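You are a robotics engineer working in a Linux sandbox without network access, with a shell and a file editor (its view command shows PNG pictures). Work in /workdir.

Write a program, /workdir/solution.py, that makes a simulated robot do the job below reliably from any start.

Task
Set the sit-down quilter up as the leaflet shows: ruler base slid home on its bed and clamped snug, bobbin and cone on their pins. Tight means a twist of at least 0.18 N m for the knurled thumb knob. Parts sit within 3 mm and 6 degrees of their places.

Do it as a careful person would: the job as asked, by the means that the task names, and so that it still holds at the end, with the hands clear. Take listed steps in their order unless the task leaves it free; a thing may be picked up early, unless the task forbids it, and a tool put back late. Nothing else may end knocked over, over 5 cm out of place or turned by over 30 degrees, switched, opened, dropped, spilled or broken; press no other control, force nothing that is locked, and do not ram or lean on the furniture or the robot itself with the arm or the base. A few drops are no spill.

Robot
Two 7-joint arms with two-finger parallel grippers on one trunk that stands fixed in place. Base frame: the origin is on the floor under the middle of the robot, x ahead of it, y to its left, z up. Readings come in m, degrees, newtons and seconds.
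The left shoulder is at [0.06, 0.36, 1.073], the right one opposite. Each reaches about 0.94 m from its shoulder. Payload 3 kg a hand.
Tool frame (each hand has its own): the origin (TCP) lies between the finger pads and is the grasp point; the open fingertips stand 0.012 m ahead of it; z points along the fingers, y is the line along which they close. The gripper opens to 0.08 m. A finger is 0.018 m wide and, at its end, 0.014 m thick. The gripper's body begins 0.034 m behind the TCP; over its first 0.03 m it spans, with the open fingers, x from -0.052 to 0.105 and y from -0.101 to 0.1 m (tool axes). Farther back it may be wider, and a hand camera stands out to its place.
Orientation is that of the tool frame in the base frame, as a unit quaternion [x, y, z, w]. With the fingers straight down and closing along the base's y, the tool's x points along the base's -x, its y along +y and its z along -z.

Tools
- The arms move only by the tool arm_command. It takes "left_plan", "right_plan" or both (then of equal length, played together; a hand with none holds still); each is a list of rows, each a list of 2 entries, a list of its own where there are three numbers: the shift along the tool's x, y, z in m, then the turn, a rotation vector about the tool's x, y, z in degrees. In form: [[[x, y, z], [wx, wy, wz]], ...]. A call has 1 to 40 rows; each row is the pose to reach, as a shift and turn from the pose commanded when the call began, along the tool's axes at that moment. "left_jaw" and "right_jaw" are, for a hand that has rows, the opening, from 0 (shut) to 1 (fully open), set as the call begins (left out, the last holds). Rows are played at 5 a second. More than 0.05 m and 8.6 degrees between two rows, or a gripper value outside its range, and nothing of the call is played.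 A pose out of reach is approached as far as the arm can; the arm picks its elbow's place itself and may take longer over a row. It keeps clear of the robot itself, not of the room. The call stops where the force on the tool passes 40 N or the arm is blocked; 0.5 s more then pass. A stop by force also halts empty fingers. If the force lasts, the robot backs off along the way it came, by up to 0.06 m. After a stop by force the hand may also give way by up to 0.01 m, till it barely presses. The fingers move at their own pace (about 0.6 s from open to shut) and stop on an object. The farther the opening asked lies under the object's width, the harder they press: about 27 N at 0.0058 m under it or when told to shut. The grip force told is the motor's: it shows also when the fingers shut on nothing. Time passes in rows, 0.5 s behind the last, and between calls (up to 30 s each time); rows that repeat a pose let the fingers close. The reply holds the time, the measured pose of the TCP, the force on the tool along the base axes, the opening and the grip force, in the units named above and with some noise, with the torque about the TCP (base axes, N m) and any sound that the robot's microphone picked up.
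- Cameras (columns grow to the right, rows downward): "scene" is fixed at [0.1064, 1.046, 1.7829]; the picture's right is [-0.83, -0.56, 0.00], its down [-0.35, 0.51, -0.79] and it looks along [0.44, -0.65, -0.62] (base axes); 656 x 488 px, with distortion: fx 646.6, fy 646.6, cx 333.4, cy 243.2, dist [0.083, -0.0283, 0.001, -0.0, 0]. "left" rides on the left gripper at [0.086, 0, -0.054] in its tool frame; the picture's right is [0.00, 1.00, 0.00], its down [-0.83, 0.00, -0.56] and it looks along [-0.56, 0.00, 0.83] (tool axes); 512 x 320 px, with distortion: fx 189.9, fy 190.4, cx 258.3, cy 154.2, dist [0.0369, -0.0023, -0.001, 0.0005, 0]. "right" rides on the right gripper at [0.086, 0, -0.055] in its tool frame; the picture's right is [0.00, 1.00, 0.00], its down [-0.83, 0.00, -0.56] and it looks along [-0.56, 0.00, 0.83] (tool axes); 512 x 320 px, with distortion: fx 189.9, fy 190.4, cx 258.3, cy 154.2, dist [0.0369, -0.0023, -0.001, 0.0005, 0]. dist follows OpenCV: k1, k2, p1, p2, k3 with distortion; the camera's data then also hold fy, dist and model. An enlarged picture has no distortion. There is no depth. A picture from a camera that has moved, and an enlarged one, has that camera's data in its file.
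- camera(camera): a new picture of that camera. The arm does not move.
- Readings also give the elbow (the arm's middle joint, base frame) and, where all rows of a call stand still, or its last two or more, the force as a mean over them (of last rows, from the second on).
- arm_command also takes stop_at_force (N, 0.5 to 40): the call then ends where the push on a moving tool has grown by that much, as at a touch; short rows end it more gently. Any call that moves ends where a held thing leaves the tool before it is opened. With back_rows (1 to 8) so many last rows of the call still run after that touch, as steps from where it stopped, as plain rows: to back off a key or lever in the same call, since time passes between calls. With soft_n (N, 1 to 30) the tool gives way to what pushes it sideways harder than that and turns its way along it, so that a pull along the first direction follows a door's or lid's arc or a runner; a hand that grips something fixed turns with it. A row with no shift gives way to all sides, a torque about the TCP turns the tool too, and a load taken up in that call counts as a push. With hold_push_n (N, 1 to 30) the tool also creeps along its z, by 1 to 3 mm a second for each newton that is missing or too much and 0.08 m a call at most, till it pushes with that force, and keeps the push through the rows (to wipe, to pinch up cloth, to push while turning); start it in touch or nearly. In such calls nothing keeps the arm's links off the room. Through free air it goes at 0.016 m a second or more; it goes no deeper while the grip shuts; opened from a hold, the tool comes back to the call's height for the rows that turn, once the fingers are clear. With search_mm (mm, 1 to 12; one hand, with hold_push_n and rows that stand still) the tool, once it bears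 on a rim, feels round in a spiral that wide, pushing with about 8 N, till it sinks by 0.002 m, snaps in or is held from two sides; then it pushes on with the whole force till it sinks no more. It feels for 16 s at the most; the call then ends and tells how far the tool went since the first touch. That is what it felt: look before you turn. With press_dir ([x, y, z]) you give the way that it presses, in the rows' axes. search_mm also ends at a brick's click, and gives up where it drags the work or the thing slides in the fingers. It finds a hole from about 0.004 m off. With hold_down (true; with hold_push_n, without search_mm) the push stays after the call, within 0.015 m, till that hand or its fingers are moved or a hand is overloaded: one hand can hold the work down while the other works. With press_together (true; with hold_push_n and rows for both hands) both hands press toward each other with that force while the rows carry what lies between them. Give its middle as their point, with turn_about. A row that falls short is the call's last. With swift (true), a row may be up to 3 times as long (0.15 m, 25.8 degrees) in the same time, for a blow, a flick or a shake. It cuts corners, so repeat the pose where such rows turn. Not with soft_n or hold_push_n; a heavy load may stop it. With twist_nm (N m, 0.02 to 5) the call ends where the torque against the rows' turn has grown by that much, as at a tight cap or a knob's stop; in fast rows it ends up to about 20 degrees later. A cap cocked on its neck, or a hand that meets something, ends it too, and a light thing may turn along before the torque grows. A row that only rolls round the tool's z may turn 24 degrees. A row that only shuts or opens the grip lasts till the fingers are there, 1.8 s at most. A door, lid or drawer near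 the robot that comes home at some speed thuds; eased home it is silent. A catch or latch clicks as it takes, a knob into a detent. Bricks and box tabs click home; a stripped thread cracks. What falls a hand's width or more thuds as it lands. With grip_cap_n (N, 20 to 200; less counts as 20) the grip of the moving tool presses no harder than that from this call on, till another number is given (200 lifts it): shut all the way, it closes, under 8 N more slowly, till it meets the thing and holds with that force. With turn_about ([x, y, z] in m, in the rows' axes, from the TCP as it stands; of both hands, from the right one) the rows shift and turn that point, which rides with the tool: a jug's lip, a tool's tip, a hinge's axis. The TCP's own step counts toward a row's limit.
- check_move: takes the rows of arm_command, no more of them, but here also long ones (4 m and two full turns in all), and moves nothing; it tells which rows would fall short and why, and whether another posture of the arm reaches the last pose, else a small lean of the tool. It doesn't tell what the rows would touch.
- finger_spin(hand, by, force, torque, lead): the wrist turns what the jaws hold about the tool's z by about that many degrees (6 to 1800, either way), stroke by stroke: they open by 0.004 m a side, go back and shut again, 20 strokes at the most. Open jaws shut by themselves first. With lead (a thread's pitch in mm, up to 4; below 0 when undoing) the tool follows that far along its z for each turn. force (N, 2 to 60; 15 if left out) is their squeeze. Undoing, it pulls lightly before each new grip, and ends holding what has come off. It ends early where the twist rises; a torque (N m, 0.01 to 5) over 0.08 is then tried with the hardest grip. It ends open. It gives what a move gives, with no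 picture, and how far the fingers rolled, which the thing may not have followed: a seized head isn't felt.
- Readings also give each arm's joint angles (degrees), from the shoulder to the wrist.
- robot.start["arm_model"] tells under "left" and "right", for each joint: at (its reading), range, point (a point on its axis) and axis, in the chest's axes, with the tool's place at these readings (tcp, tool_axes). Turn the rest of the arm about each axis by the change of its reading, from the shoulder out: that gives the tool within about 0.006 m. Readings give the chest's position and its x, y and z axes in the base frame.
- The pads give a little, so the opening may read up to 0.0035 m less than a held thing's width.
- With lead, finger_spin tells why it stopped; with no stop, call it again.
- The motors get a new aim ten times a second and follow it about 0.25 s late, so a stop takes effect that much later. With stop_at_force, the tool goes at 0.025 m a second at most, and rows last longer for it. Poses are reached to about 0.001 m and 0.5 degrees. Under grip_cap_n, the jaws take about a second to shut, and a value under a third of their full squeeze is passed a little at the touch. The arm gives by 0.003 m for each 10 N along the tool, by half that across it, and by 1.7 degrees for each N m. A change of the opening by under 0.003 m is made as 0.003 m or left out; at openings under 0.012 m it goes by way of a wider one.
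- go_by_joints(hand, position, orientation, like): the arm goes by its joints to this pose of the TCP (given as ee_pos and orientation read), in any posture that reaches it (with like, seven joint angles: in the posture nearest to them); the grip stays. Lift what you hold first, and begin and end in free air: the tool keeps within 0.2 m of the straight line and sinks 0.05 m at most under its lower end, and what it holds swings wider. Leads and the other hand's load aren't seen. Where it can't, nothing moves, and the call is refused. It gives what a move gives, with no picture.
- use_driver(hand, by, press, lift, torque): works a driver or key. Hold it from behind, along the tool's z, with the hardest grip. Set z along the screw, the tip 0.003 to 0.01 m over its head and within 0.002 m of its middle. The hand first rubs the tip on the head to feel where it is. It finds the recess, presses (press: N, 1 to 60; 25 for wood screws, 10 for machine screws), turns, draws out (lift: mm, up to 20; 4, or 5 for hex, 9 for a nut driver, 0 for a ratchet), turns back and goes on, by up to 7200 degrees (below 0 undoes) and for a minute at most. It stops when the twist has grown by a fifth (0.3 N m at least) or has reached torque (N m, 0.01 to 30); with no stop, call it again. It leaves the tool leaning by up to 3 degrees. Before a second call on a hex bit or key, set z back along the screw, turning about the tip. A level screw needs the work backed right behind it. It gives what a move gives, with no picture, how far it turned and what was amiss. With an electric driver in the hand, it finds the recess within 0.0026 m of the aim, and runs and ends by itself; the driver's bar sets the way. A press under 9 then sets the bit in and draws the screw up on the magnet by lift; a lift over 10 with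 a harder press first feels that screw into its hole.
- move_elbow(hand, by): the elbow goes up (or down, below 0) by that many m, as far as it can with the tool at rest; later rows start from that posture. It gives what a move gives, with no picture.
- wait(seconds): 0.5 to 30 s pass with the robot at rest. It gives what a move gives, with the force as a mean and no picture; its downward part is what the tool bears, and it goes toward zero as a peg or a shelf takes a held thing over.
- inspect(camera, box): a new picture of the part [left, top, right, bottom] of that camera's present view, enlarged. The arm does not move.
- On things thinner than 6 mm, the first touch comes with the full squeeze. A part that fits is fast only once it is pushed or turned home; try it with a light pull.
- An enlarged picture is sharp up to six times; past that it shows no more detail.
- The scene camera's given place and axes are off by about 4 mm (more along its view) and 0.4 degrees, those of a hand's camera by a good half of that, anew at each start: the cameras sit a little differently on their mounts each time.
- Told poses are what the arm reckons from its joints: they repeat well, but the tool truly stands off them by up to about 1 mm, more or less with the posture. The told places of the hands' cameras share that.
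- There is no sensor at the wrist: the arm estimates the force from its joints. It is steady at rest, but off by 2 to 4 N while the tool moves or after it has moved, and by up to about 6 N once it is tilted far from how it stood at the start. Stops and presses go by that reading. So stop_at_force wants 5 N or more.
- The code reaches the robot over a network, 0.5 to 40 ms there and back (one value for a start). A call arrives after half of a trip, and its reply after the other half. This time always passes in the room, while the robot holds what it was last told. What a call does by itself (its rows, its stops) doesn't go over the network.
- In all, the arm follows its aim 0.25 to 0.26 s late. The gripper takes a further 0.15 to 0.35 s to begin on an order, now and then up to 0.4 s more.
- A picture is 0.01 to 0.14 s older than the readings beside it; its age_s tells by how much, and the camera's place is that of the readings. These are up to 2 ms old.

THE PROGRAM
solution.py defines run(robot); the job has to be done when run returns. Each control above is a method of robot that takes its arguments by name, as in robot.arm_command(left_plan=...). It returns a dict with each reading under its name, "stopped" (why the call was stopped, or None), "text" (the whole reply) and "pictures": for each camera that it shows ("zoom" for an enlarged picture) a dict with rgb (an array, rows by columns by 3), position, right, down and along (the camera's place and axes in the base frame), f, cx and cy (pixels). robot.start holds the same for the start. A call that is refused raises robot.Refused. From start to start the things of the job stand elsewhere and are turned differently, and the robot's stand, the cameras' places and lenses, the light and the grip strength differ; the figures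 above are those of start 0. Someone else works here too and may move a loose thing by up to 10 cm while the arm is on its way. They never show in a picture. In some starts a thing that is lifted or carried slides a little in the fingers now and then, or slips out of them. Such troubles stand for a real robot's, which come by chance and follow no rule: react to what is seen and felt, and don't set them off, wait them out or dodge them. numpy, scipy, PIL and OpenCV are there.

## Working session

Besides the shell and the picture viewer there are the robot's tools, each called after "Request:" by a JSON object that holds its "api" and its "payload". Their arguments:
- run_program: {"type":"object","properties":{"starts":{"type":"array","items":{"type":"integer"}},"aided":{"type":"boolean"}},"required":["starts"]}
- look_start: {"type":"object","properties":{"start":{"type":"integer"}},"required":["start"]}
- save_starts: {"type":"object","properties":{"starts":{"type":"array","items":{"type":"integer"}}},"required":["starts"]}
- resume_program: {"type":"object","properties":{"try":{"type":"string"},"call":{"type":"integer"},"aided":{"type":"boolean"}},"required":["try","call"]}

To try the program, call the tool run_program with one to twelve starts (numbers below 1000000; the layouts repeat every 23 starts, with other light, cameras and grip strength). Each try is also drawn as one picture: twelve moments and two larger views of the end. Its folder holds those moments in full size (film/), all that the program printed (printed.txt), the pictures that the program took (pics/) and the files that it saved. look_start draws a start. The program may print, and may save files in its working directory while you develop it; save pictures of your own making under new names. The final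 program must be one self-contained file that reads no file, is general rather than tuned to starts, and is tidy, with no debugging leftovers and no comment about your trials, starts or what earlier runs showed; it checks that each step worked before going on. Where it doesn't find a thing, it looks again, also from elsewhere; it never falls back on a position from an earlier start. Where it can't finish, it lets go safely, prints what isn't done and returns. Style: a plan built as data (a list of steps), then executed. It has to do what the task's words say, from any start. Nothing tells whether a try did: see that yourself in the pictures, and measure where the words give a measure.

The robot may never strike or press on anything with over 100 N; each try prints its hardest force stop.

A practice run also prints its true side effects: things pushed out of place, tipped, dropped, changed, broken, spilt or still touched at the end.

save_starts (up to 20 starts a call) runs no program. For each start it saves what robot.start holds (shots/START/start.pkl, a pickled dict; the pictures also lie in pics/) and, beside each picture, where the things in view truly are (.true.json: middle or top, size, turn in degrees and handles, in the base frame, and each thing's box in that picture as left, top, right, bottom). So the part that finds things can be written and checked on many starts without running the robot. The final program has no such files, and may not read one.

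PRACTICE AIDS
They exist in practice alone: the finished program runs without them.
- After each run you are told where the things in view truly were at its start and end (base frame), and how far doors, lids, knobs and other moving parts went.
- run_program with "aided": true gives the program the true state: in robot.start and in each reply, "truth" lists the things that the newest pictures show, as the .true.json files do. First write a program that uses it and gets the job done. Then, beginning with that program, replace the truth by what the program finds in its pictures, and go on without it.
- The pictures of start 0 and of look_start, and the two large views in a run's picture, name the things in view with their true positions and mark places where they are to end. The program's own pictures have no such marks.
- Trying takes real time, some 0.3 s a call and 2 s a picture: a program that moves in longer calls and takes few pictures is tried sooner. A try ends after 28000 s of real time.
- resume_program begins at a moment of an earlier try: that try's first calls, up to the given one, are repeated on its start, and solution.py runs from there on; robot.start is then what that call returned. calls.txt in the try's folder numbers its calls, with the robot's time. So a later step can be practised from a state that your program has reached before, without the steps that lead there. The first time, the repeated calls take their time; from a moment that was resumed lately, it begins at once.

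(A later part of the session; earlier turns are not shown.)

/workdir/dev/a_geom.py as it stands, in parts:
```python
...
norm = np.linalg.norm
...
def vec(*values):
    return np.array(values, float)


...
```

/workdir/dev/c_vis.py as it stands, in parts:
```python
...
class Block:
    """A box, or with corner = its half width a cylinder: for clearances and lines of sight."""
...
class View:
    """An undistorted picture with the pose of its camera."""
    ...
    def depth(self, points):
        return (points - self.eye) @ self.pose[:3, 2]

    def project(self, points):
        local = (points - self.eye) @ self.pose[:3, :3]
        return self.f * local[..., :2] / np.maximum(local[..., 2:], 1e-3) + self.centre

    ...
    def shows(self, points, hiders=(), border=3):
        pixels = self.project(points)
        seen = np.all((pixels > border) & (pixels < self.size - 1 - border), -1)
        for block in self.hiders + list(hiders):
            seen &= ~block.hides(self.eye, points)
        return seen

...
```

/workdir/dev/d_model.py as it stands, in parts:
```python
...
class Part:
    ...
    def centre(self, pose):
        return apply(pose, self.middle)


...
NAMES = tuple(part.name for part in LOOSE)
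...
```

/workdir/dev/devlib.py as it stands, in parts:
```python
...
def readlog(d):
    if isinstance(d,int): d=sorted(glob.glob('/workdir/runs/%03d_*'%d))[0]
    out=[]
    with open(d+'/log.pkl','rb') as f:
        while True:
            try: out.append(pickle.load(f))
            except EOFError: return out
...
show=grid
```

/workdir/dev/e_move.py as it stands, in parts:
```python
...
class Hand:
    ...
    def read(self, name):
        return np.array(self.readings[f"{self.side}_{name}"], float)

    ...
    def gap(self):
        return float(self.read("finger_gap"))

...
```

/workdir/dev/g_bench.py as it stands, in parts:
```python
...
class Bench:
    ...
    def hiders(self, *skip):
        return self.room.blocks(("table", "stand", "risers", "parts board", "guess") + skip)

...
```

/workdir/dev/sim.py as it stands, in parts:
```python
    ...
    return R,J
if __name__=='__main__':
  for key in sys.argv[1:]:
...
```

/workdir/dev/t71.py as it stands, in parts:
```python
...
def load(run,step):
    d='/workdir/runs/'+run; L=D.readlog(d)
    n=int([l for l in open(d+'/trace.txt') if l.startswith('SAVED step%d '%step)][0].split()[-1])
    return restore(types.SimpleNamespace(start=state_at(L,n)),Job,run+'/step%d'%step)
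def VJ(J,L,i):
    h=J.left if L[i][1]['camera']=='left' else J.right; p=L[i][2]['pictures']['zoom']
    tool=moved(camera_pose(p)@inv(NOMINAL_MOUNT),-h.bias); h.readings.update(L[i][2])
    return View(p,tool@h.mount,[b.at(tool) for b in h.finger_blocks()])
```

View /workdir/pics/a.png

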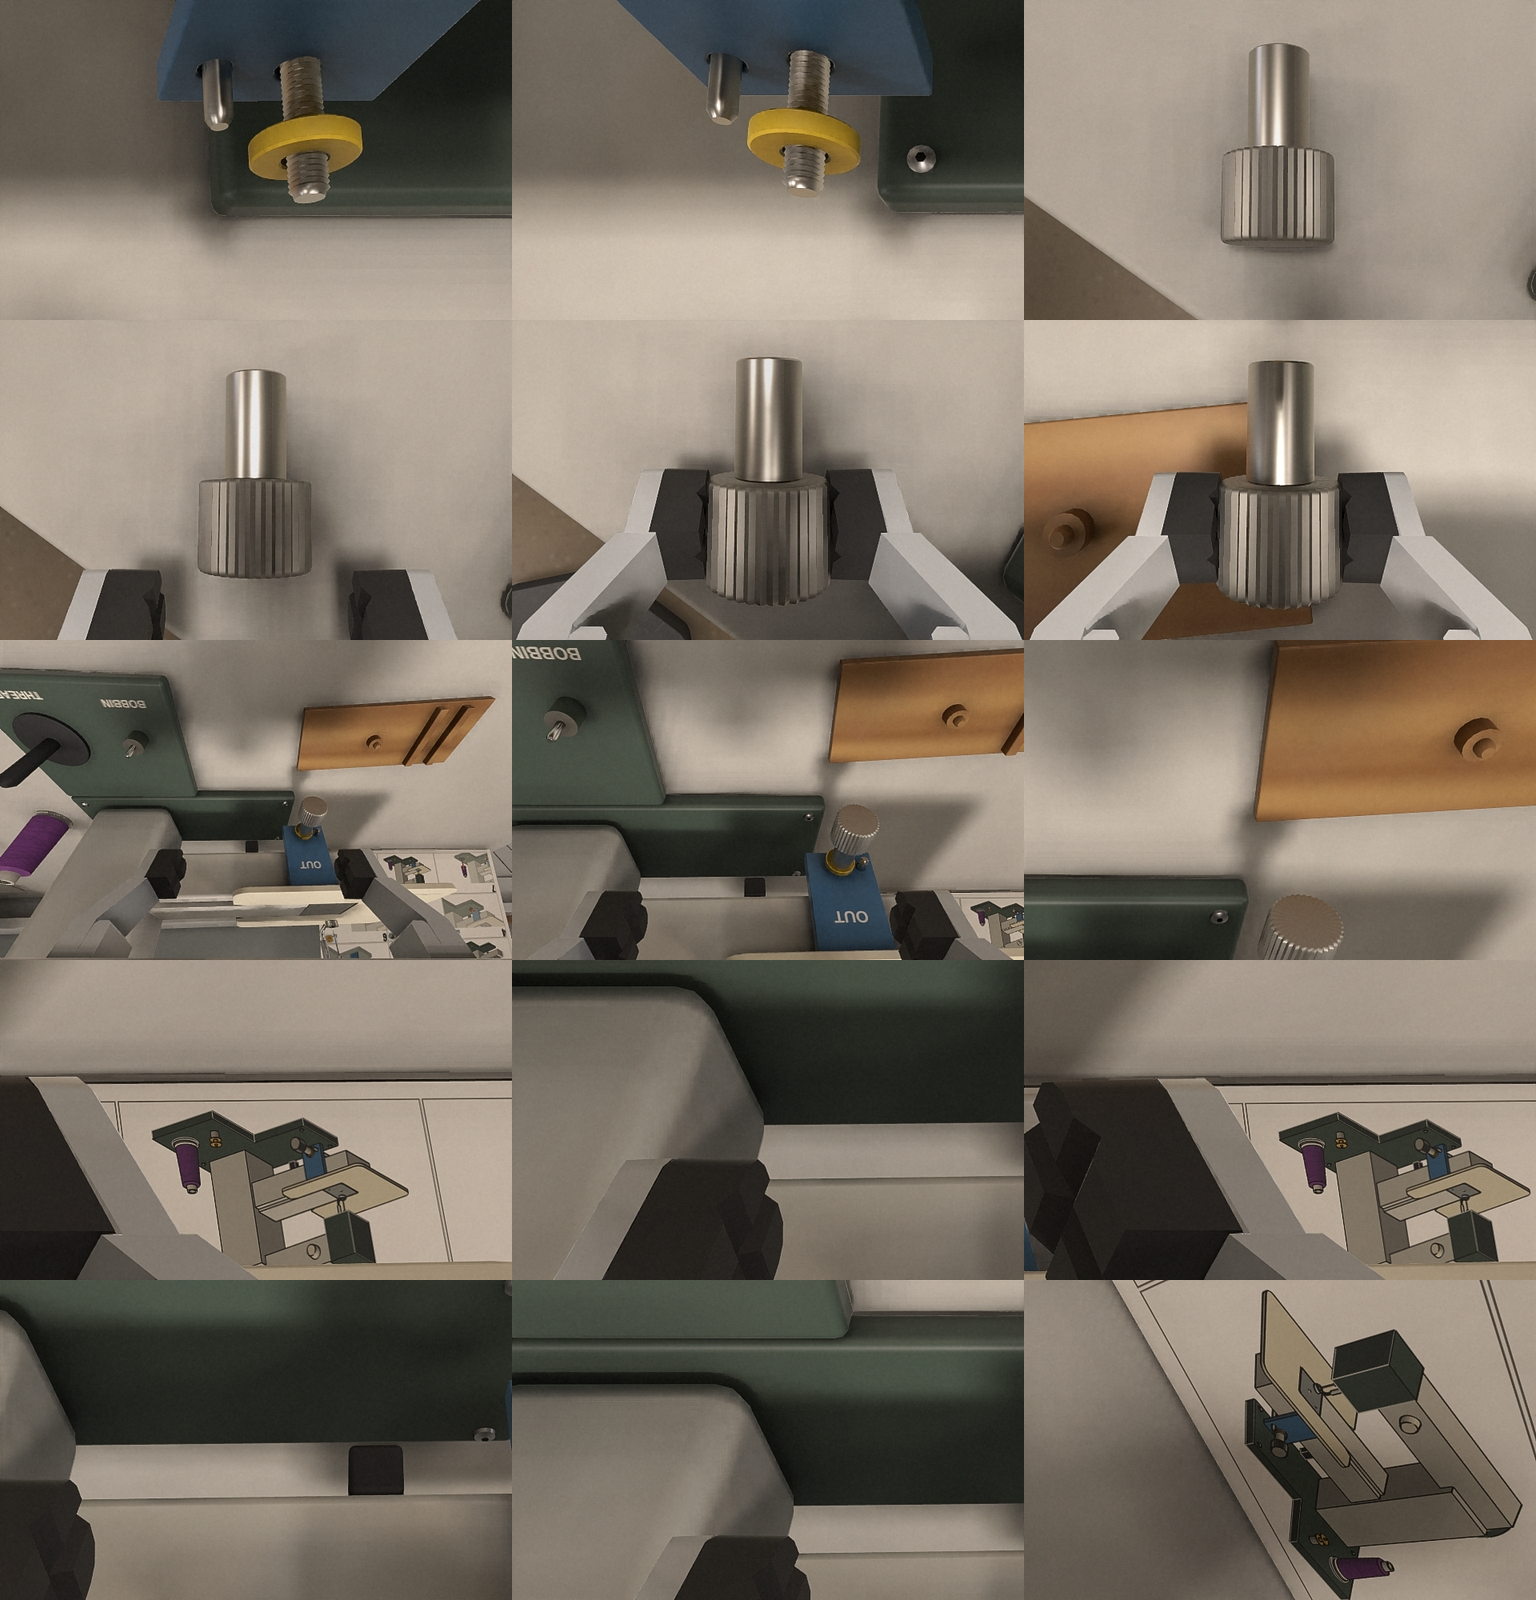

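```bash
cd /workdir/dev && cat devlib.py | head -60; cat t78.py t71.py; sed -n '/def look/,/^    def panorama/p' e_move.py; ls ../runs | tail -60 | tr '\n' ' '; du -sh ../runs
```

```text
import pickle,glob,numpy as np
def readlog(d):
    if isinstance(d,int): d=sorted(glob.glob('/workdir/runs/%03d_*'%d))[0]
    out=[]
    with open(d+'/log.pkl','rb') as f:
        while True:
            try: out.append(pickle.load(f))
            except EOFError: return out
def grid(ims,cols,name='a'):
    from PIL import Image
    h=max(i.shape[0] for i in ims); w=max(i.shape[1] for i in ims)
    M=np.zeros((h*((len(ims)+cols-1)//cols),w*cols,3),np.uint8)
    for k,i in enumerate(ims): M[h*(k//cols):h*(k//cols)+i.shape[0],w*(k%cols):w*(k%cols)+i.shape[1]]=i if i.ndim==3 else i[...,None]
    Image.fromarray(M).save('/workdir/pics/%s.png'%name)
np.set_printoptions(precision=4,suppress=True,linewidth=160)
import cv2
def draw(G,view,features,pose,hiders=(),k=1,im=None):
    im=cv2.resize(view.rgb.astype(np.uint8),None,fx=k,fy=k,interpolation=cv2.INTER_CUBIC) if im is None else im
    for f in features:
        p,n=G['visible_edges'](f,pose,view,4,hiders)
        for u in (view.project(G['apply'](pose,p))+0.5)*k-0.5:
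            im[int(round(u[1])),int(round(u[0]))]=(255,0,0)
            if k>1: im[int(round(u[1]))+1,int(round(u[0]))]=(255,0,0)
    return im
def toolpose(G,r,h): return G['frame'](G['Rotation'].from_quat(r[h+'_orientation']).as_matrix(),r[h+'_ee_pos'])

show=grid
exec(open('g.py').read())
L=D.readlog('/workdir/runs/'+sys.argv[1]); last=None
for i,(n,k,r) in enumerate(L):
    for t in (r.get('truth') or []):
        if sys.argv[2] in str(t.get('name',t)):
            key=(tuple(np.round(t.get('middle',t.get('centre')),3)),t.get('turn',t.get('yaw')))
            if key!=last: print(i,key,t.get('size'))
            last=key
exec(open('g.py').read())
import cProfile,pstats,time
L,at=revive('052/step10') if 0 else (None,None)
def load(run,step):
    d='/workdir/runs/'+run; L=D.readlog(d)
    n=int([l for l in open(d+'/trace.txt') if l.startswith('SAVED step%d '%step)][0].split()[-1])
    return restore(types.SimpleNamespace(start=state_at(L,n)),Job,run+'/step%d'%step)
def VJ(J,L,i):
    h=J.left if L[i][1]['camera']=='left' else J.right; p=L[i][2]['pictures']['zoom']
    tool=moved(camera_pose(p)@inv(NOMINAL_MOUNT),-h.bias); h.readings.update(L[i][2])
    return View(p,tool@h.mount,[b.at(tool) for b in h.finger_blocks()])
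    def look(self, point, radius):
        """An enlarged view of the surroundings of a point."""
        local = apply(inv(self.pose @ self.mount), point)
        middle = self.lens["f"] * local[:2] / max(local[2], 0.02) + (self.lens["cx"], self.lens["cy"])
        size = vec(*self.lens["rgb"].shape[1::-1])
        half = np.clip(self.lens["f"] * radius / max(local[2], 0.02) / size[1], 1 / 12, 0.499) * size
        middle = np.clip(middle, half, size - 1 - half)
        return self.picture(np.r_[middle - half, middle + half])

    def picture(self, box):
        picture = self.call("inspect", camera=self.side, box=[int(round(edge)) for edge in box])["pictures"]["zoom"]
        tool = moved(camera_pose(picture) @ inv(NOMINAL_MOUNT), -self.bias)
        view = View(picture, tool @ self.mount, [block.at(tool) for block in self.finger_blocks()])
        view.tool = tool
        return view

    def panorama(self):
048_start0 049_start0 050_start0 051_start0 052_start1 052_start10 052_start3 052_start5 052_start6 052_start7 053_start0 053_start10 053_start11 053_start2 053_start3 053_start4 053_start5 053_start9 054_start23 054_start24 054_start26 054_start28 054_start30 054_start31 054_start32 054_start33 055_start28 056_start26 056_start30 056_start31 056_start33 057_start28 057_start51 057_start74 058_start26 058_start31 058_start33 058_start49 059_start26 059_start33 059_start49 059_start72 059_start95 060_start26 060_start49 060_start72 060_start95 061_start12 061_start13 061_start14 061_start15 061_start16 061_start17 062_start18 062_start19 062_start20 062_start21 062_start22 062_start35 062_start40 7.1G	../runs
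```

```bash
cd /workdir/dev && cat g.py; df -h /workdir | tail -1; cat > t98.py <<'E'
exec(open('g.py').read())
import pickle
out=[]
for d in sorted(glob.glob('/workdir/runs/05[2-9]_*')+glob.glob('/workdir/runs/06*')):
    try: L=D.readlog(d)
    except Exception as e: continue
    n=0;m=0
    for i,(nm,k,r) in enumerate(L):
        if nm=='inspect':
            for t in (r.get('truth') or []):
                if 'knob' in t['name']:
                    m+=1
                    if t['middle'][2]<0.766: n+=1
    print(d[-12:],len(L),m,n)
    if n and not out: out.append(1); print([t for nm,k,r in L if nm=='inspect' for t in r.get('truth') or [] if 'knob' in t['name']][-1])
E
python3 t98.py
```

```text
import os,sys,glob,json
exec(''.join(open(f).read() for f in sorted(glob.glob('/workdir/dev/[a-z]_*.py'))))
import devlib as D, lib0
from scipy.optimize import least_squares
G=globals()
DM=shift(0.00063,-0.00029,0.00205)@turn(vec(0.16,0.322,-0.048),1)
def V4(run,i,dm=DM):
    f=glob.glob('/workdir/runs/%03d_start0/pics/%03d_*.png'%(run,i))[0][:-4]
    p=lib0.load(f); return View(p,camera_pose(p)@dm)
def VL(L,i,dm=DM):
    p=L[i][2]['pictures']['zoom']; return View(p,camera_pose(p)@dm)
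def tri(obs):
    M=np.zeros((3,3)); b=np.zeros(3)
    for v,u in obs:
        d=unit(v.rays(u)); Q=np.eye(3)-np.outer(d,d); M+=Q; b+=Q@v.eye
    return np.linalg.solve(M,b)
def wire(view,solids,pose,im=None,k=1,col=(255,0,0)):
    im=cv2.resize(view.rgb.astype(np.uint8),None,fx=k,fy=k,interpolation=cv2.INTER_CUBIC) if im is None else im
    for s in solids:
        u=np.clip((view.project(apply(pose,s))+.5)*k-.5,-3000,3000)
        for ring in u: cv2.polylines(im,[np.round(ring*8).astype(np.int32)],True,col,1,cv2.LINE_AA,3)
        if len(s[0])<=8:
            for a,b in zip(*u): cv2.line(im,tuple(np.round(a*8).astype(int)),tuple(np.round(b*8).astype(int)),col,1,cv2.LINE_AA,3)
    return im
from scipy.spatial import cKDTree
def bundle(make,p0,views,reaches=(8,5,3,2.5,2.5),fixed=(),sig=3):
    names=[k for k in p0 if k not in fixed]; p=dict(p0)
    for reach in reaches:
        obs=[]
        F,pose=make(p)
        for vi,v in enumerate(views):
            for fi,f in enumerate(F):
                pts,n=visible_edges(f,pose,v,4,())
                if len(pts)<3: continue
                u=v.project(apply(pose,pts)); e,c=find_edges(v,f.tint,u,n,reach); obs.append((vi,fi,u,n,e,c))
        def off(q):
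            F,pose=make(q); out=[]
            for vi,fi,u,n,e,c in obs:
                pts,m=F[fi].edges(pose,views[vi],1); w=views[vi].project(apply(pose,pts))
                j=cKDTree(np.c_[w,m*10]).query(np.c_[u,n*10])[1]; out.append(np.sum((w[j]-u)*m[j],1))
            return np.concatenate(out)
        o0=off(p); J=np.array([np.clip((off({**p,k:p[k]+0.1})-o0)/0.1,-15,15) for k in names]).T
        e=np.concatenate([o[4] for o in obs]); c=np.concatenate([o[5] for o in obs]); d=np.zeros(len(names))
        for tol in (1,.5,.3,.25,.25):
            w=c/(1+((e-J@d)/(tol*reach))**2)**2/reach**2
            H=J.T*w@J+np.eye(len(names))/sig**2
            d=np.linalg.solve(H,J.T@(w*e)-np.array([p[k]-p0[k] for k in names])/sig**2)
        for k,x in zip(names,d): p[k]+=x
    print('share',np.mean(c*(abs(e-J@d)<1.3)).round(2),' '.join(f'{k}={p[k]:.2f}±{s:.2f}' for k,s in zip(names,np.sqrt(np.diag(inv(H))))))
    return p
def along_x(s): return s[...,[2,0,1]]
def along_y(s): return s[...,[1,2,0]]
def mm(*a): return np.array(a,float)/1000
def dots(views,F,pose,cols=3,k=1,name='a',hiders=()):
    ims=[]
    for v in views:
        im=cv2.resize(v.rgb.astype(np.uint8),None,fx=k,fy=k,interpolation=cv2.INTER_CUBIC)
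        for f in F:
            p,n=visible_edges(f,pose,v,5/k,hiders)
            for u in (v.project(apply(pose,p))+.5)*k-.5: cv2.circle(im,tuple(np.round(u*8).astype(int)),6,(255,0,0),-1,cv2.LINE_AA,3)
        ims.append(im)
    D.show(ims,cols,name)
import pickle,types
def fake(s):
    S=pickle.load(open('/workdir/dev/survey.pkl','rb'))[s]
    rb=types.SimpleNamespace(start=pickle.load(open(f'/workdir/shots/{s}/start.pkl','rb')))
    room=Room(); rd=dict(rb.start); L=Hand(rb,'left',room,rd); R=Hand(rb,'right',room,rd); L.other=R; R.other=L
    M=on_plane(*S['M'][:2,3],TABLE,yaw_of(S['M']))
    room.things['table']=[b.at(M) for b in (TABLE_TOP,TABLE_FRAME,*REGULATOR)]
    room.things['machine']=[b.at(M) for b in MACHINE_BLOCKS+PINS]
    return S,M,room,L,R
exec(open('/workdir/dev/x0.py').read())
def revive(path,cls=None):
    d=glob.glob('/workdir/runs/'+path.split('/')[0]+'_*')[0]; L=D.readlog(d)
    S=pickle.load(open(d+'/'+path.split('/')[1]+'.pkl','rb'))
    return L,lambda n:restore(types.SimpleNamespace(start=state_at(L,n)),cls or Job,d.split('/')[-1]+'/'+path.split('/')[1])
def state_at(L,n):
    s={}
    for _,_,r in L[:n+1]: s.update(r)
    return s
def view_at(J,L,n):
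    h=getattr(J,L[n][1]['camera']); old=dict(h.readings); h.readings.update(state_at(L,n))
    h.call=lambda *a,**k:L[n][2]; v=h.picture([0,0,1,1]); del h.call; h.readings.update(old); return v
/dev/vda        252G  8.8G   73G  11% /
s/052_start1 697 0 0
/052_start10 725 0 0
s/052_start3 1329 0 0
s/052_start5 591 0 0
s/052_start6 625 0 0
s/052_start7 851 0 0Traceback (most recent call last):
  File "/workdir/dev/t98.py", line 13, in <module>
    if t['middle'][2]<0.766: n+=1
       ~^^^^^^^^^^
KeyError: 'middle'
```

```bash
cd /workdir/dev && cat > t98.py <<'E'
exec(open('g.py').read())
import pickle
out=[]
for d in sorted(glob.glob('/workdir/runs/05[3-9]_*')+glob.glob('/workdir/runs/060*')):
    try: L=D.readlog(d)
    except Exception as e: continue
    n=0;m=0; ps=set()
    for i,(nm,k,r) in enumerate(L):
        if nm=='inspect':
            for t in (r.get('truth') or []):
                if 'knob' in t['name']:
                    if not out: out.append(1); print(t)
                    m+=1; c=t.get('middle',t.get('centre'))
                    if c and c[2]<0.769: n+=1; ps.add(tuple(np.round(c,2).tolist()))
    print(d[-12:],len(L),m,n,ps)
E
python3 t98.py
```

```text
{'name': 'knurled thumb knob', 'centre': [0.704, 0.149, 0.772], 'size': [0.028, 0.028, 0.049], 'yaw': -62.0, 'tilt': 180, 'foot_top_z': [0.748, 0.797]}
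s/053_start0 450 59 32 {(0.61, 0.1, 0.77), (0.61, 0.11, 0.75)}
/053_start10 198 44 15 {(0.56, 0.02, 0.75)}
/053_start11 422 61 47 {(0.56, 0.0, 0.77), (0.56, 0.01, 0.75)}
s/053_start2 504 67 40 {(0.62, -0.38, 0.77), (0.62, -0.38, 0.75)}
s/053_start3 533 84 36 {(0.56, -0.05, 0.77), (0.56, -0.05, 0.75)}
s/053_start4 539 77 50 {(0.56, 0.09, 0.77), (0.56, 0.09, 0.75)}
s/053_start5 232 53 38 {(0.59, 0.21, 0.76), (0.58, 0.21, 0.76)}
s/053_start9 513 67 35 {(0.59, -0.06, 0.76)}
/054_start23 2001 990 977 {(0.6, 0.11, 0.75), (0.6, 0.11, 0.76)}
/054_start24 800 111 69 {(0.58, 0.11, 0.75), (0.57, 0.13, 0.75)}
/054_start26 510 137 97 {(0.61, 0.01, 0.76)}
/054_start28 691 287 274 {(0.59, 0.2, 0.76)}
/054_start30 760 96 52 {(0.58, -0.0, 0.76), (0.62, 0.31, 0.77), (0.62, 0.31, 0.75), (0.63, 0.01, 0.76)}
/054_start31 861 13 0 set()
/054_start32 738 93 41 {(0.6, -0.06, 0.76)}
/054_start33 538 274 248 {(0.56, 0.21, 0.03), (0.42, 0.21, 0.02), (0.41, 0.21, 0.02), (0.59, 0.21, 0.01)}
/055_start28 324 25 0 set()
/056_start26 171 65 30 {(0.56, -0.05, 0.77), (0.56, -0.05, 0.75)}
/056_start30 109 25 6 {(0.58, -0.0, 0.76)}
/056_start31 139 31 18 {(0.66, -0.12, 0.77), (0.66, -0.12, 0.75)}
/056_start33 153 45 17 {(0.56, 0.02, 0.75), (0.56, 0.02, 0.77)}
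/057_start28 232 15 0 set()
/057_start51 234 15 0 set()
/057_start74 230 15 0 set()
/058_start26 201 65 30 {(0.56, -0.05, 0.77), (0.56, -0.05, 0.75)}
/058_start31 146 36 23 {(0.66, -0.12, 0.77), (0.66, -0.12, 0.75)}
/058_start33 144 40 12 {(0.56, 0.02, 0.75), (0.56, 0.02, 0.77)}
/058_start49 121 41 6 {(0.56, -0.05, 0.77), (0.56, -0.05, 0.75)}
/059_start26 107 37 2 {(0.56, -0.05, 0.77), (0.56, -0.05, 0.75)}
/059_start33 174 51 18 {(0.56, 0.02, 0.75), (0.56, 0.02, 0.77)}
/059_start49 108 37 1 {(0.56, -0.05, 0.75)}
/059_start72 189 74 38 {(0.56, -0.05, 0.77), (0.56, -0.05, 0.75)}
/059_start95 258 94 59 {(0.56, -0.05, 0.77), (0.56, -0.05, 0.75)}
/060_start26 161 46 11 {(0.56, -0.05, 0.77), (0.56, -0.05, 0.75)}
/060_start49 166 47 12 {(0.56, -0.05, 0.77), (0.56, -0.05, 0.75)}
/060_start72 162 46 10 {(0.56, -0.05, 0.75)}
/060_start95 182 59 24 {(0.56, -0.05, 0.77), (0.56, -0.05, 0.75)}
```

```bash
cd /workdir/dev && cat > t99.py <<'E'
exec(open('t71.py').read())
import random
random.seed(1)
data=[]
END={'062_start40':(38,(0.648,-0.426,0.754),-89)}
for d in sorted(glob.glob('/workdir/runs/05[3-9]_*')+glob.glob('/workdir/runs/060*')+['/workdir/runs/062_start40']):
    run=d.split('/')[-1]
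    try: L=D.readlog(d); J=load(run,1)
    except Exception as e: print(run,'skip',e); continue
    got=[]; seen=[]; gap={'left':.08,'right':.08}
    for i,(nm,k,r) in enumerate(L):
        for s in gap: gap[s]=r.get(s+'_finger_gap',gap[s])
        if nm!='inspect' or k['camera']=='scene': continue
        t=[t for t in (r.get('truth') or []) if 'knob' in t['name']]
        if run in END and i>END[run][0]: t=[dict(centre=END[run][1],yaw=END[run][2],tilt=90)]
        if not t or 'centre' not in t[0] or not 0.745<t[0]['centre'][2]<0.766 or min(gap.values())<0.02: continue
        v=VJ(J,L,i); c=vec(*t[0]['centre'])
        if not v.shows(c,J.hiders(*NAMES),20): continue
        key=np.r_[v.eye,np.log(v.f)/10]
        if any(norm(key-o)<0.03 for o in seen): continue
        seen.append(key); v.rgb=v.rgb.astype(np.uint8)
        got.append((run,i,v,c,t[0]))
    data+=got; print(run,len(got),sorted(round(g[2].f/norm(g[2].eye-g[3])/1000,1) for g in got))
pickle.dump([(a,b,dict(rgb=v.rgb,f=v.f,cx=v.centre[0],cy=v.centre[1]),v.pose,[(h.half,h.corner,h.pose) for h in v.hiders],c,t) for a,b,v,c,t in data],open('knobs.pkl','wb'))
E
python3 t99.py
```

```text
053_start0 3 [np.float64(3.9), np.float64(4.0), np.float64(4.2)]
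053_start10 1 [np.float64(0.4)]
053_start11 3 [np.float64(0.4), np.float64(0.4), np.float64(1.0)]
053_start2 3 [np.float64(3.9), np.float64(4.0), np.float64(4.3)]
053_start3 3 [np.float64(3.9), np.float64(4.0), np.float64(4.2)]
053_start4 4 [np.float64(0.8), np.float64(3.9), np.float64(3.9), np.float64(4.2)]
053_start5 9 [np.float64(0.3), np.float64(0.4), np.float64(0.4), np.float64(0.4), np.float64(0.5), np.float64(1.0), np.float64(1.1), np.float64(1.1), np.float64(1.3)]
053_start9 4 [np.float64(3.9), np.float64(3.9), np.float64(4.2), np.float64(13.3)]
054_start23 15 [np.float64(0.4), np.float64(0.4), np.float64(0.4), np.float64(0.5), np.float64(1.0), np.float64(1.0), np.float64(1.1), np.float64(1.1), np.float64(1.4), np.float64(1.7), np.float64(1.9), np.float64(2.3), np.float64(2.3), np.float64(3.1), np.float64(5.2)]
054_start24 9 [np.float64(0.5), np.float64(0.8), np.float64(1.2), np.float64(1.2), np.float64(1.8), np.float64(2.4), np.float64(2.4), np.float64(3.9), np.float64(3.9)]
054_start26 13 [np.float64(0.3), np.float64(0.4), np.float64(0.4), np.float64(0.4), np.float64(0.5), np.float64(0.9), np.float64(1.0), np.float64(1.0), np.float64(1.0), np.float64(1.1), np.float64(1.2), np.float64(1.5), np.float64(2.1)]
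054_start28 10 [np.float64(0.4), np.float64(0.4), np.float64(0.4), np.float64(0.5), np.float64(0.8), np.float64(1.0), np.float64(1.0), np.float64(1.1), np.float64(1.6), np.float64(2.3)]
054_start30 11 [np.float64(0.4), np.float64(0.9), np.float64(1.5), np.float64(2.6), np.float64(3.9), np.float64(3.9), np.float64(3.9), np.float64(3.9), np.float64(4.0), np.float64(4.0), np.float64(4.4)]
054_start31 0 []
054_start32 6 [np.float64(0.4), np.float64(0.9), np.float64(1.5), np.float64(3.9), np.float64(3.9), np.float64(4.5)]
054_start33 0 []
055_start28 skip list index out of range
056_start26 1 [np.float64(4.0)]
056_start30 1 [np.float64(4.0)]
056_start31 3 [np.float64(0.5), np.float64(1.1), np.float64(3.9)]
056_start33 1 [np.float64(4.0)]
057_start28 skip list index out of range
057_start51 skip list index out of range
057_start74 skip list index out of range
058_start26 1 [np.float64(3.9)]
058_start31 1 [np.float64(4.0)]
058_start33 1 [np.float64(3.9)]
058_start49 1 [np.float64(4.0)]
059_start26 1 [np.float64(3.9)]
059_start33 1 [np.float64(4.0)]
059_start49 1 [np.float64(4.0)]
059_start72 1 [np.float64(4.0)]
059_start95 2 [np.float64(0.4), np.float64(3.9)]
060_start26 1 [np.float64(3.9)]
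060_start49 1 [np.float64(3.9)]
060_start72 2 [np.float64(3.7), np.float64(4.0)]
060_start95 2 [np.float64(0.4), np.float64(4.0)]
062_start40 9 [np.float64(0.5), np.float64(0.5), np.float64(1.1), np.float64(2.1), np.float64(2.2), np.float64(2.6), np.float64(2.9), np.float64(3.0), np.float64(3.1)]
```

```bash
cd /workdir/dev && cat > t100.py <<'E'
exec(open('g.py').read())
K=[(a,b,View(p,pose,[Block(-h,h,c,P) for h,c,P in hs]),c,t) for a,b,p,pose,hs,c,t in pickle.load(open('knobs.pkl','rb'))]
res=lambda k:k[2].f/norm(k[2].eye-k[3])/1000
if __name__=='__main__' and len(sys.argv)>2:
    sel=[k for k in K if float(sys.argv[1])<res(k)<float(sys.argv[2])]
    ims=[]
    for k in sel:
        u=k[2].project(k[3]); h=int(40*res(k))
        ims.append(cv2.resize(cv2.getRectSubPix(k[2].rgb,(2*h,2*h),tuple(map(float,u))).astype(np.uint8),(240,240),interpolation=cv2.INTER_CUBIC))
        cv2.putText(ims[-1],'%s %.1f'%(k[0][-3:],res(k)),(2,12),0,.45,(255,0,0))
    D.show(ims[:42],7)
E
python3 t100.py 0.7 3.2
```

```text
(no output)
```

View /workdir/pics/a.png

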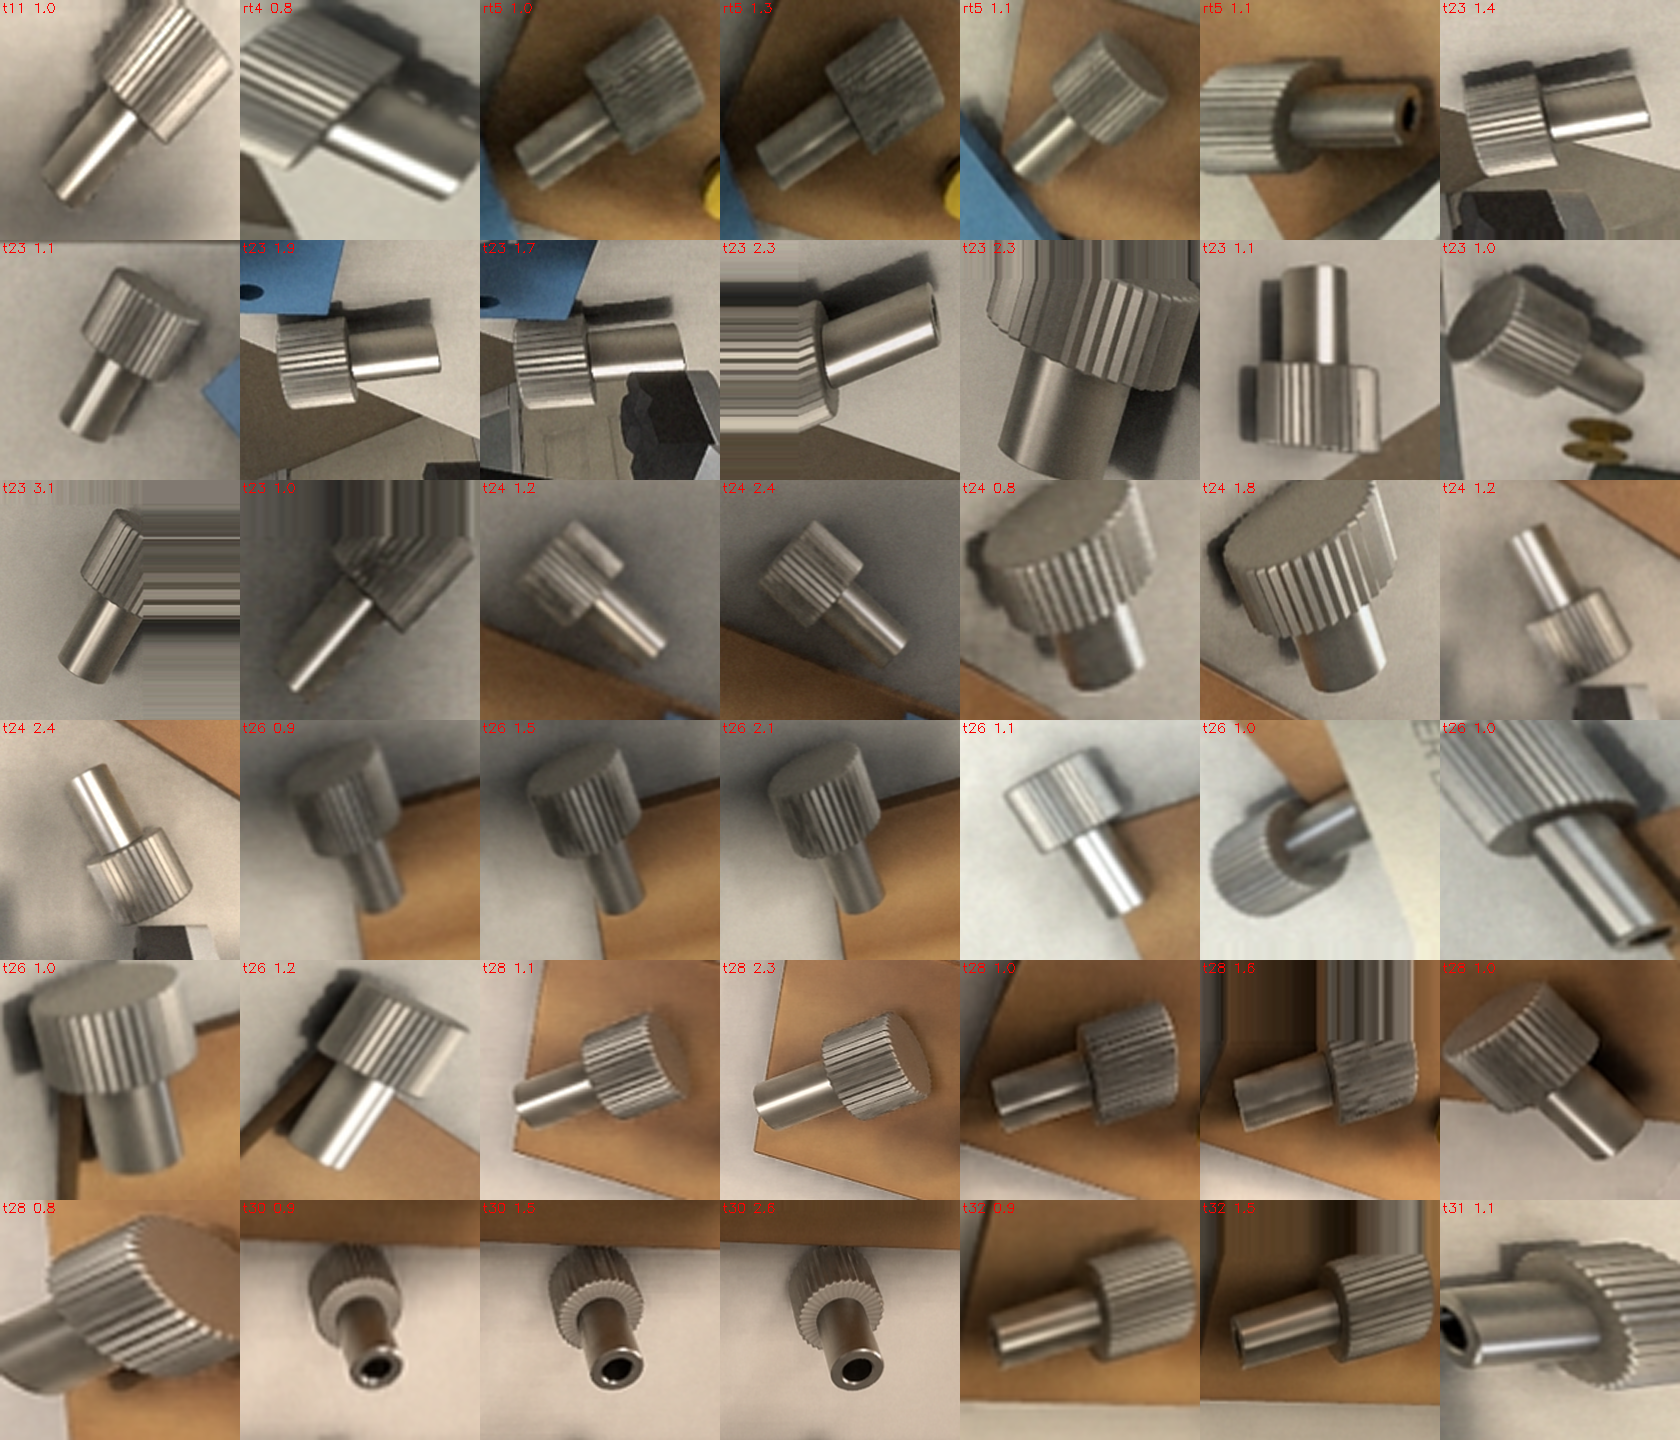

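```bash
cd /workdir/dev && cat > t101.py <<'E'
exec(open('t100.py').read().split("if __name__")[0])
def ribbed(r,g,b,g0=0.01,s=5):
    dy,dx=np.gradient(np.log(r+g+b)); u=(dx+1j*dy)/(np.hypot(dx,dy)+g0)
    return np.abs(ndimage.gaussian_filter(u*u,s))-np.abs(ndimage.gaussian_filter(u,s))
def ribbed2(r,g,b,g0=0.005,s=5):
    L=np.log(r+g+b); L=L-cv2.GaussianBlur(L,(0,0),2.5)
    dy,dx=np.gradient(L); u=(dx+1j*dy)/(np.hypot(dx,dy)+g0)
    return np.abs(ndimage.gaussian_filter(u*u,s))
sel=[k for k in K if float(sys.argv[1])<res(k)<float(sys.argv[2])]
ims=[]
for k in sel:
    v=k[2]; u=v.project(k[3]); yy,xx=np.mgrid[:320,:512]; near=np.hypot(xx-u[0],yy-u[1])<0.03*v.f/v.depth(k[3])
    row=[]
    for blur,g0 in ((0,0.02),(0,0.01),(0.7,0.01),(0.7,0.005)):
        im=cv2.GaussianBlur(v.rgb,(0,0),blur) if blur else v.rgb
        m=ribbed(*np.moveaxis(im+6,-1,0),g0)
        pk=(m==ndimage.maximum_filter(m,25)); row.append('%.2f/%.2f #%-2d'%(m[near].max(),m[~near].max(),(pk&~near&(m>m[near].max())).sum()))
        if blur==0 and g0==0.01: ims+=[v.rgb.astype(np.uint8),np.clip(m*600,0,255).astype(np.uint8)]
    print(k[0],k[1],'%.1f'%(v.f/v.depth(k[3])/1000),*row)
D.show(ims[int(sys.argv[3])::1][:16],4)
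E
python3 t101.py 0.7 3.2 0
```

```text
053_start11 415 1.2 0.70/0.62 #0  0.76/0.73 #0  0.66/0.78 #4  0.72/0.86 #5 
053_start4 57 1.1 0.70/0.40 #0  0.76/0.47 #0  0.71/0.56 #0  0.78/0.66 #0 
053_start5 69 1.1 0.48/0.54 #4  0.54/0.64 #6  0.60/0.70 #5  0.65/0.77 #4 
053_start5 71 1.5 0.55/0.54 #0  0.61/0.61 #2  0.55/0.72 #9  0.60/0.78 #10
053_start5 81 1.2 0.52/0.45 #0  0.59/0.57 #0  0.61/0.62 #1  0.67/0.70 #3 
053_start5 97 1.4 0.54/0.53 #0  0.62/0.61 #0  0.59/0.66 #9  0.67/0.72 #9 
054_start23 174 1.6 0.69/0.38 #0  0.75/0.42 #0  0.74/0.44 #0  0.80/0.48 #0 
054_start23 195 1.2 0.61/0.47 #0  0.66/0.52 #0  0.55/0.58 #3  0.62/0.65 #4 
054_start23 216 1.9 0.76/0.44 #0  0.81/0.51 #0  0.80/0.63 #0  0.85/0.69 #0 
054_start23 218 1.8 0.78/0.47 #0  0.83/0.54 #0  0.82/0.63 #0  0.87/0.71 #0 
054_start23 390 3.0 0.52/0.48 #0  0.56/0.52 #0  0.72/0.55 #0  0.77/0.63 #0 
054_start23 403 3.5 0.39/0.33 #0  0.51/0.36 #0  0.54/0.45 #0  0.66/0.49 #0 
054_start23 437 1.4 0.76/0.47 #0  0.83/0.55 #0  0.77/0.56 #0  0.83/0.63 #0 
054_start23 592 1.1 0.66/0.45 #0  0.72/0.49 #0  0.54/0.63 #4  0.61/0.71 #3 
054_start23 698 3.3 0.48/0.28 #0  0.60/0.36 #0  0.61/0.44 #0  0.70/0.54 #0 
054_start23 1213 1.2 0.43/0.52 #7  0.48/0.60 #7  0.45/0.68 #24 0.49/0.75 #26
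054_start24 43 1.2 0.58/0.45 #0  0.66/0.56 #0  0.66/0.60 #0  0.72/0.69 #0 
054_start24 44 2.4 0.68/0.40 #0  0.75/0.47 #0  0.76/0.55 #0  0.82/0.62 #0 
054_start24 56 1.0 0.64/0.55 #0  0.69/0.64 #0  0.59/0.71 #8  0.65/0.78 #8 
054_start24 58 2.4 0.48/0.44 #0  0.52/0.53 #1  0.75/0.63 #0  0.80/0.71 #0 
054_start24 76 1.2 0.60/0.45 #0  0.70/0.53 #0  0.69/0.65 #0  0.77/0.73 #0 
054_start24 77 2.5 0.56/0.49 #0  0.66/0.57 #0  0.65/0.64 #0  0.73/0.71 #0 
054_start26 138 1.0 0.36/0.65 #20 0.42/0.75 #24 0.37/0.78 #36 0.42/0.85 #34
054_start26 139 1.6 0.71/0.60 #0  0.77/0.68 #0  0.72/0.73 #1  0.78/0.79 #2 
054_start26 140 2.2 0.71/0.48 #0  0.78/0.53 #0  0.77/0.65 #0  0.83/0.69 #0 
054_start26 441 1.2 0.51/0.50 #0  0.61/0.55 #0  0.65/0.67 #1  0.73/0.72 #0 
054_start26 471 1.2 0.42/0.56 #3  0.49/0.61 #3  0.46/0.68 #5  0.51/0.73 #5 
054_start26 482 1.4 0.63/0.43 #0  0.72/0.49 #0  0.70/0.57 #0  0.77/0.61 #0 
054_start26 494 1.4 0.64/0.57 #0  0.72/0.64 #0  0.65/0.67 #1  0.72/0.75 #2 
054_start26 504 1.5 0.73/0.51 #0  0.80/0.61 #0  0.75/0.67 #0  0.82/0.75 #0 
054_start28 55 1.2 0.50/0.47 #0  0.55/0.58 #3  0.55/0.60 #2  0.61/0.72 #4 
054_start28 56 2.5 0.58/0.38 #0  0.68/0.41 #0  0.71/0.50 #0  0.80/0.57 #0 
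054_start28 263 1.1 0.41/0.66 #16 0.45/0.76 #23 0.50/0.75 #15 0.54/0.82 #22
054_start28 264 1.8 0.37/0.58 #20 0.42/0.67 #23 0.51/0.73 #12 0.56/0.79 #19
054_start28 306 1.2 0.63/0.60 #0  0.68/0.69 #1  0.62/0.54 #0  0.67/0.65 #0 
054_start28 316 1.2 0.56/0.47 #0  0.61/0.59 #0  0.62/0.59 #0  0.68/0.69 #1 
054_start30 453 0.9 0.17/0.62 #62 0.19/0.71 #64 0.30/0.79 #49 0.35/0.87 #48
054_start30 454 1.5 0.19/0.57 #33 0.23/0.65 #34 0.35/0.74 #20 0.38/0.81 #21
054_start30 455 2.8 0.30/0.45 #9  0.39/0.57 #9  0.34/0.61 #9  0.40/0.71 #9 
054_start32 108 1.0 0.54/0.64 #5  0.62/0.73 #6  0.72/0.76 #1  0.78/0.83 #2 
054_start32 109 1.7 0.62/0.59 #0  0.71/0.67 #0  0.74/0.74 #1  0.81/0.80 #0 
056_start31 68 1.6 0.62/0.52 #0  0.71/0.61 #0  0.66/0.65 #0  0.74/0.74 #1 
062_start40 47 1.1 0.47/0.58 #5  0.57/0.68 #6  0.57/0.70 #7  0.65/0.77 #4 
062_start40 48 2.2 0.64/0.46 #0  0.74/0.59 #0  0.70/0.56 #0  0.79/0.68 #0 
062_start40 59 2.4 0.73/0.61 #0  0.84/0.70 #0  0.80/0.66 #0  0.88/0.71 #0 
062_start40 356 3.1 0.64/0.50 #0  0.72/0.56 #0  0.77/0.67 #0  0.83/0.74 #0 
062_start40 361 3.0 0.59/0.49 #0  0.68/0.59 #0  0.72/0.67 #0  0.80/0.75 #0 
062_start40 458 3.0 0.44/0.54 #13 0.53/0.65 #12 0.56/0.67 #13 0.65/0.76 #12
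062_start40 463 2.6 0.57/0.54 #0  0.68/0.64 #0  0.70/0.70 #2  0.80/0.78 #0 
```

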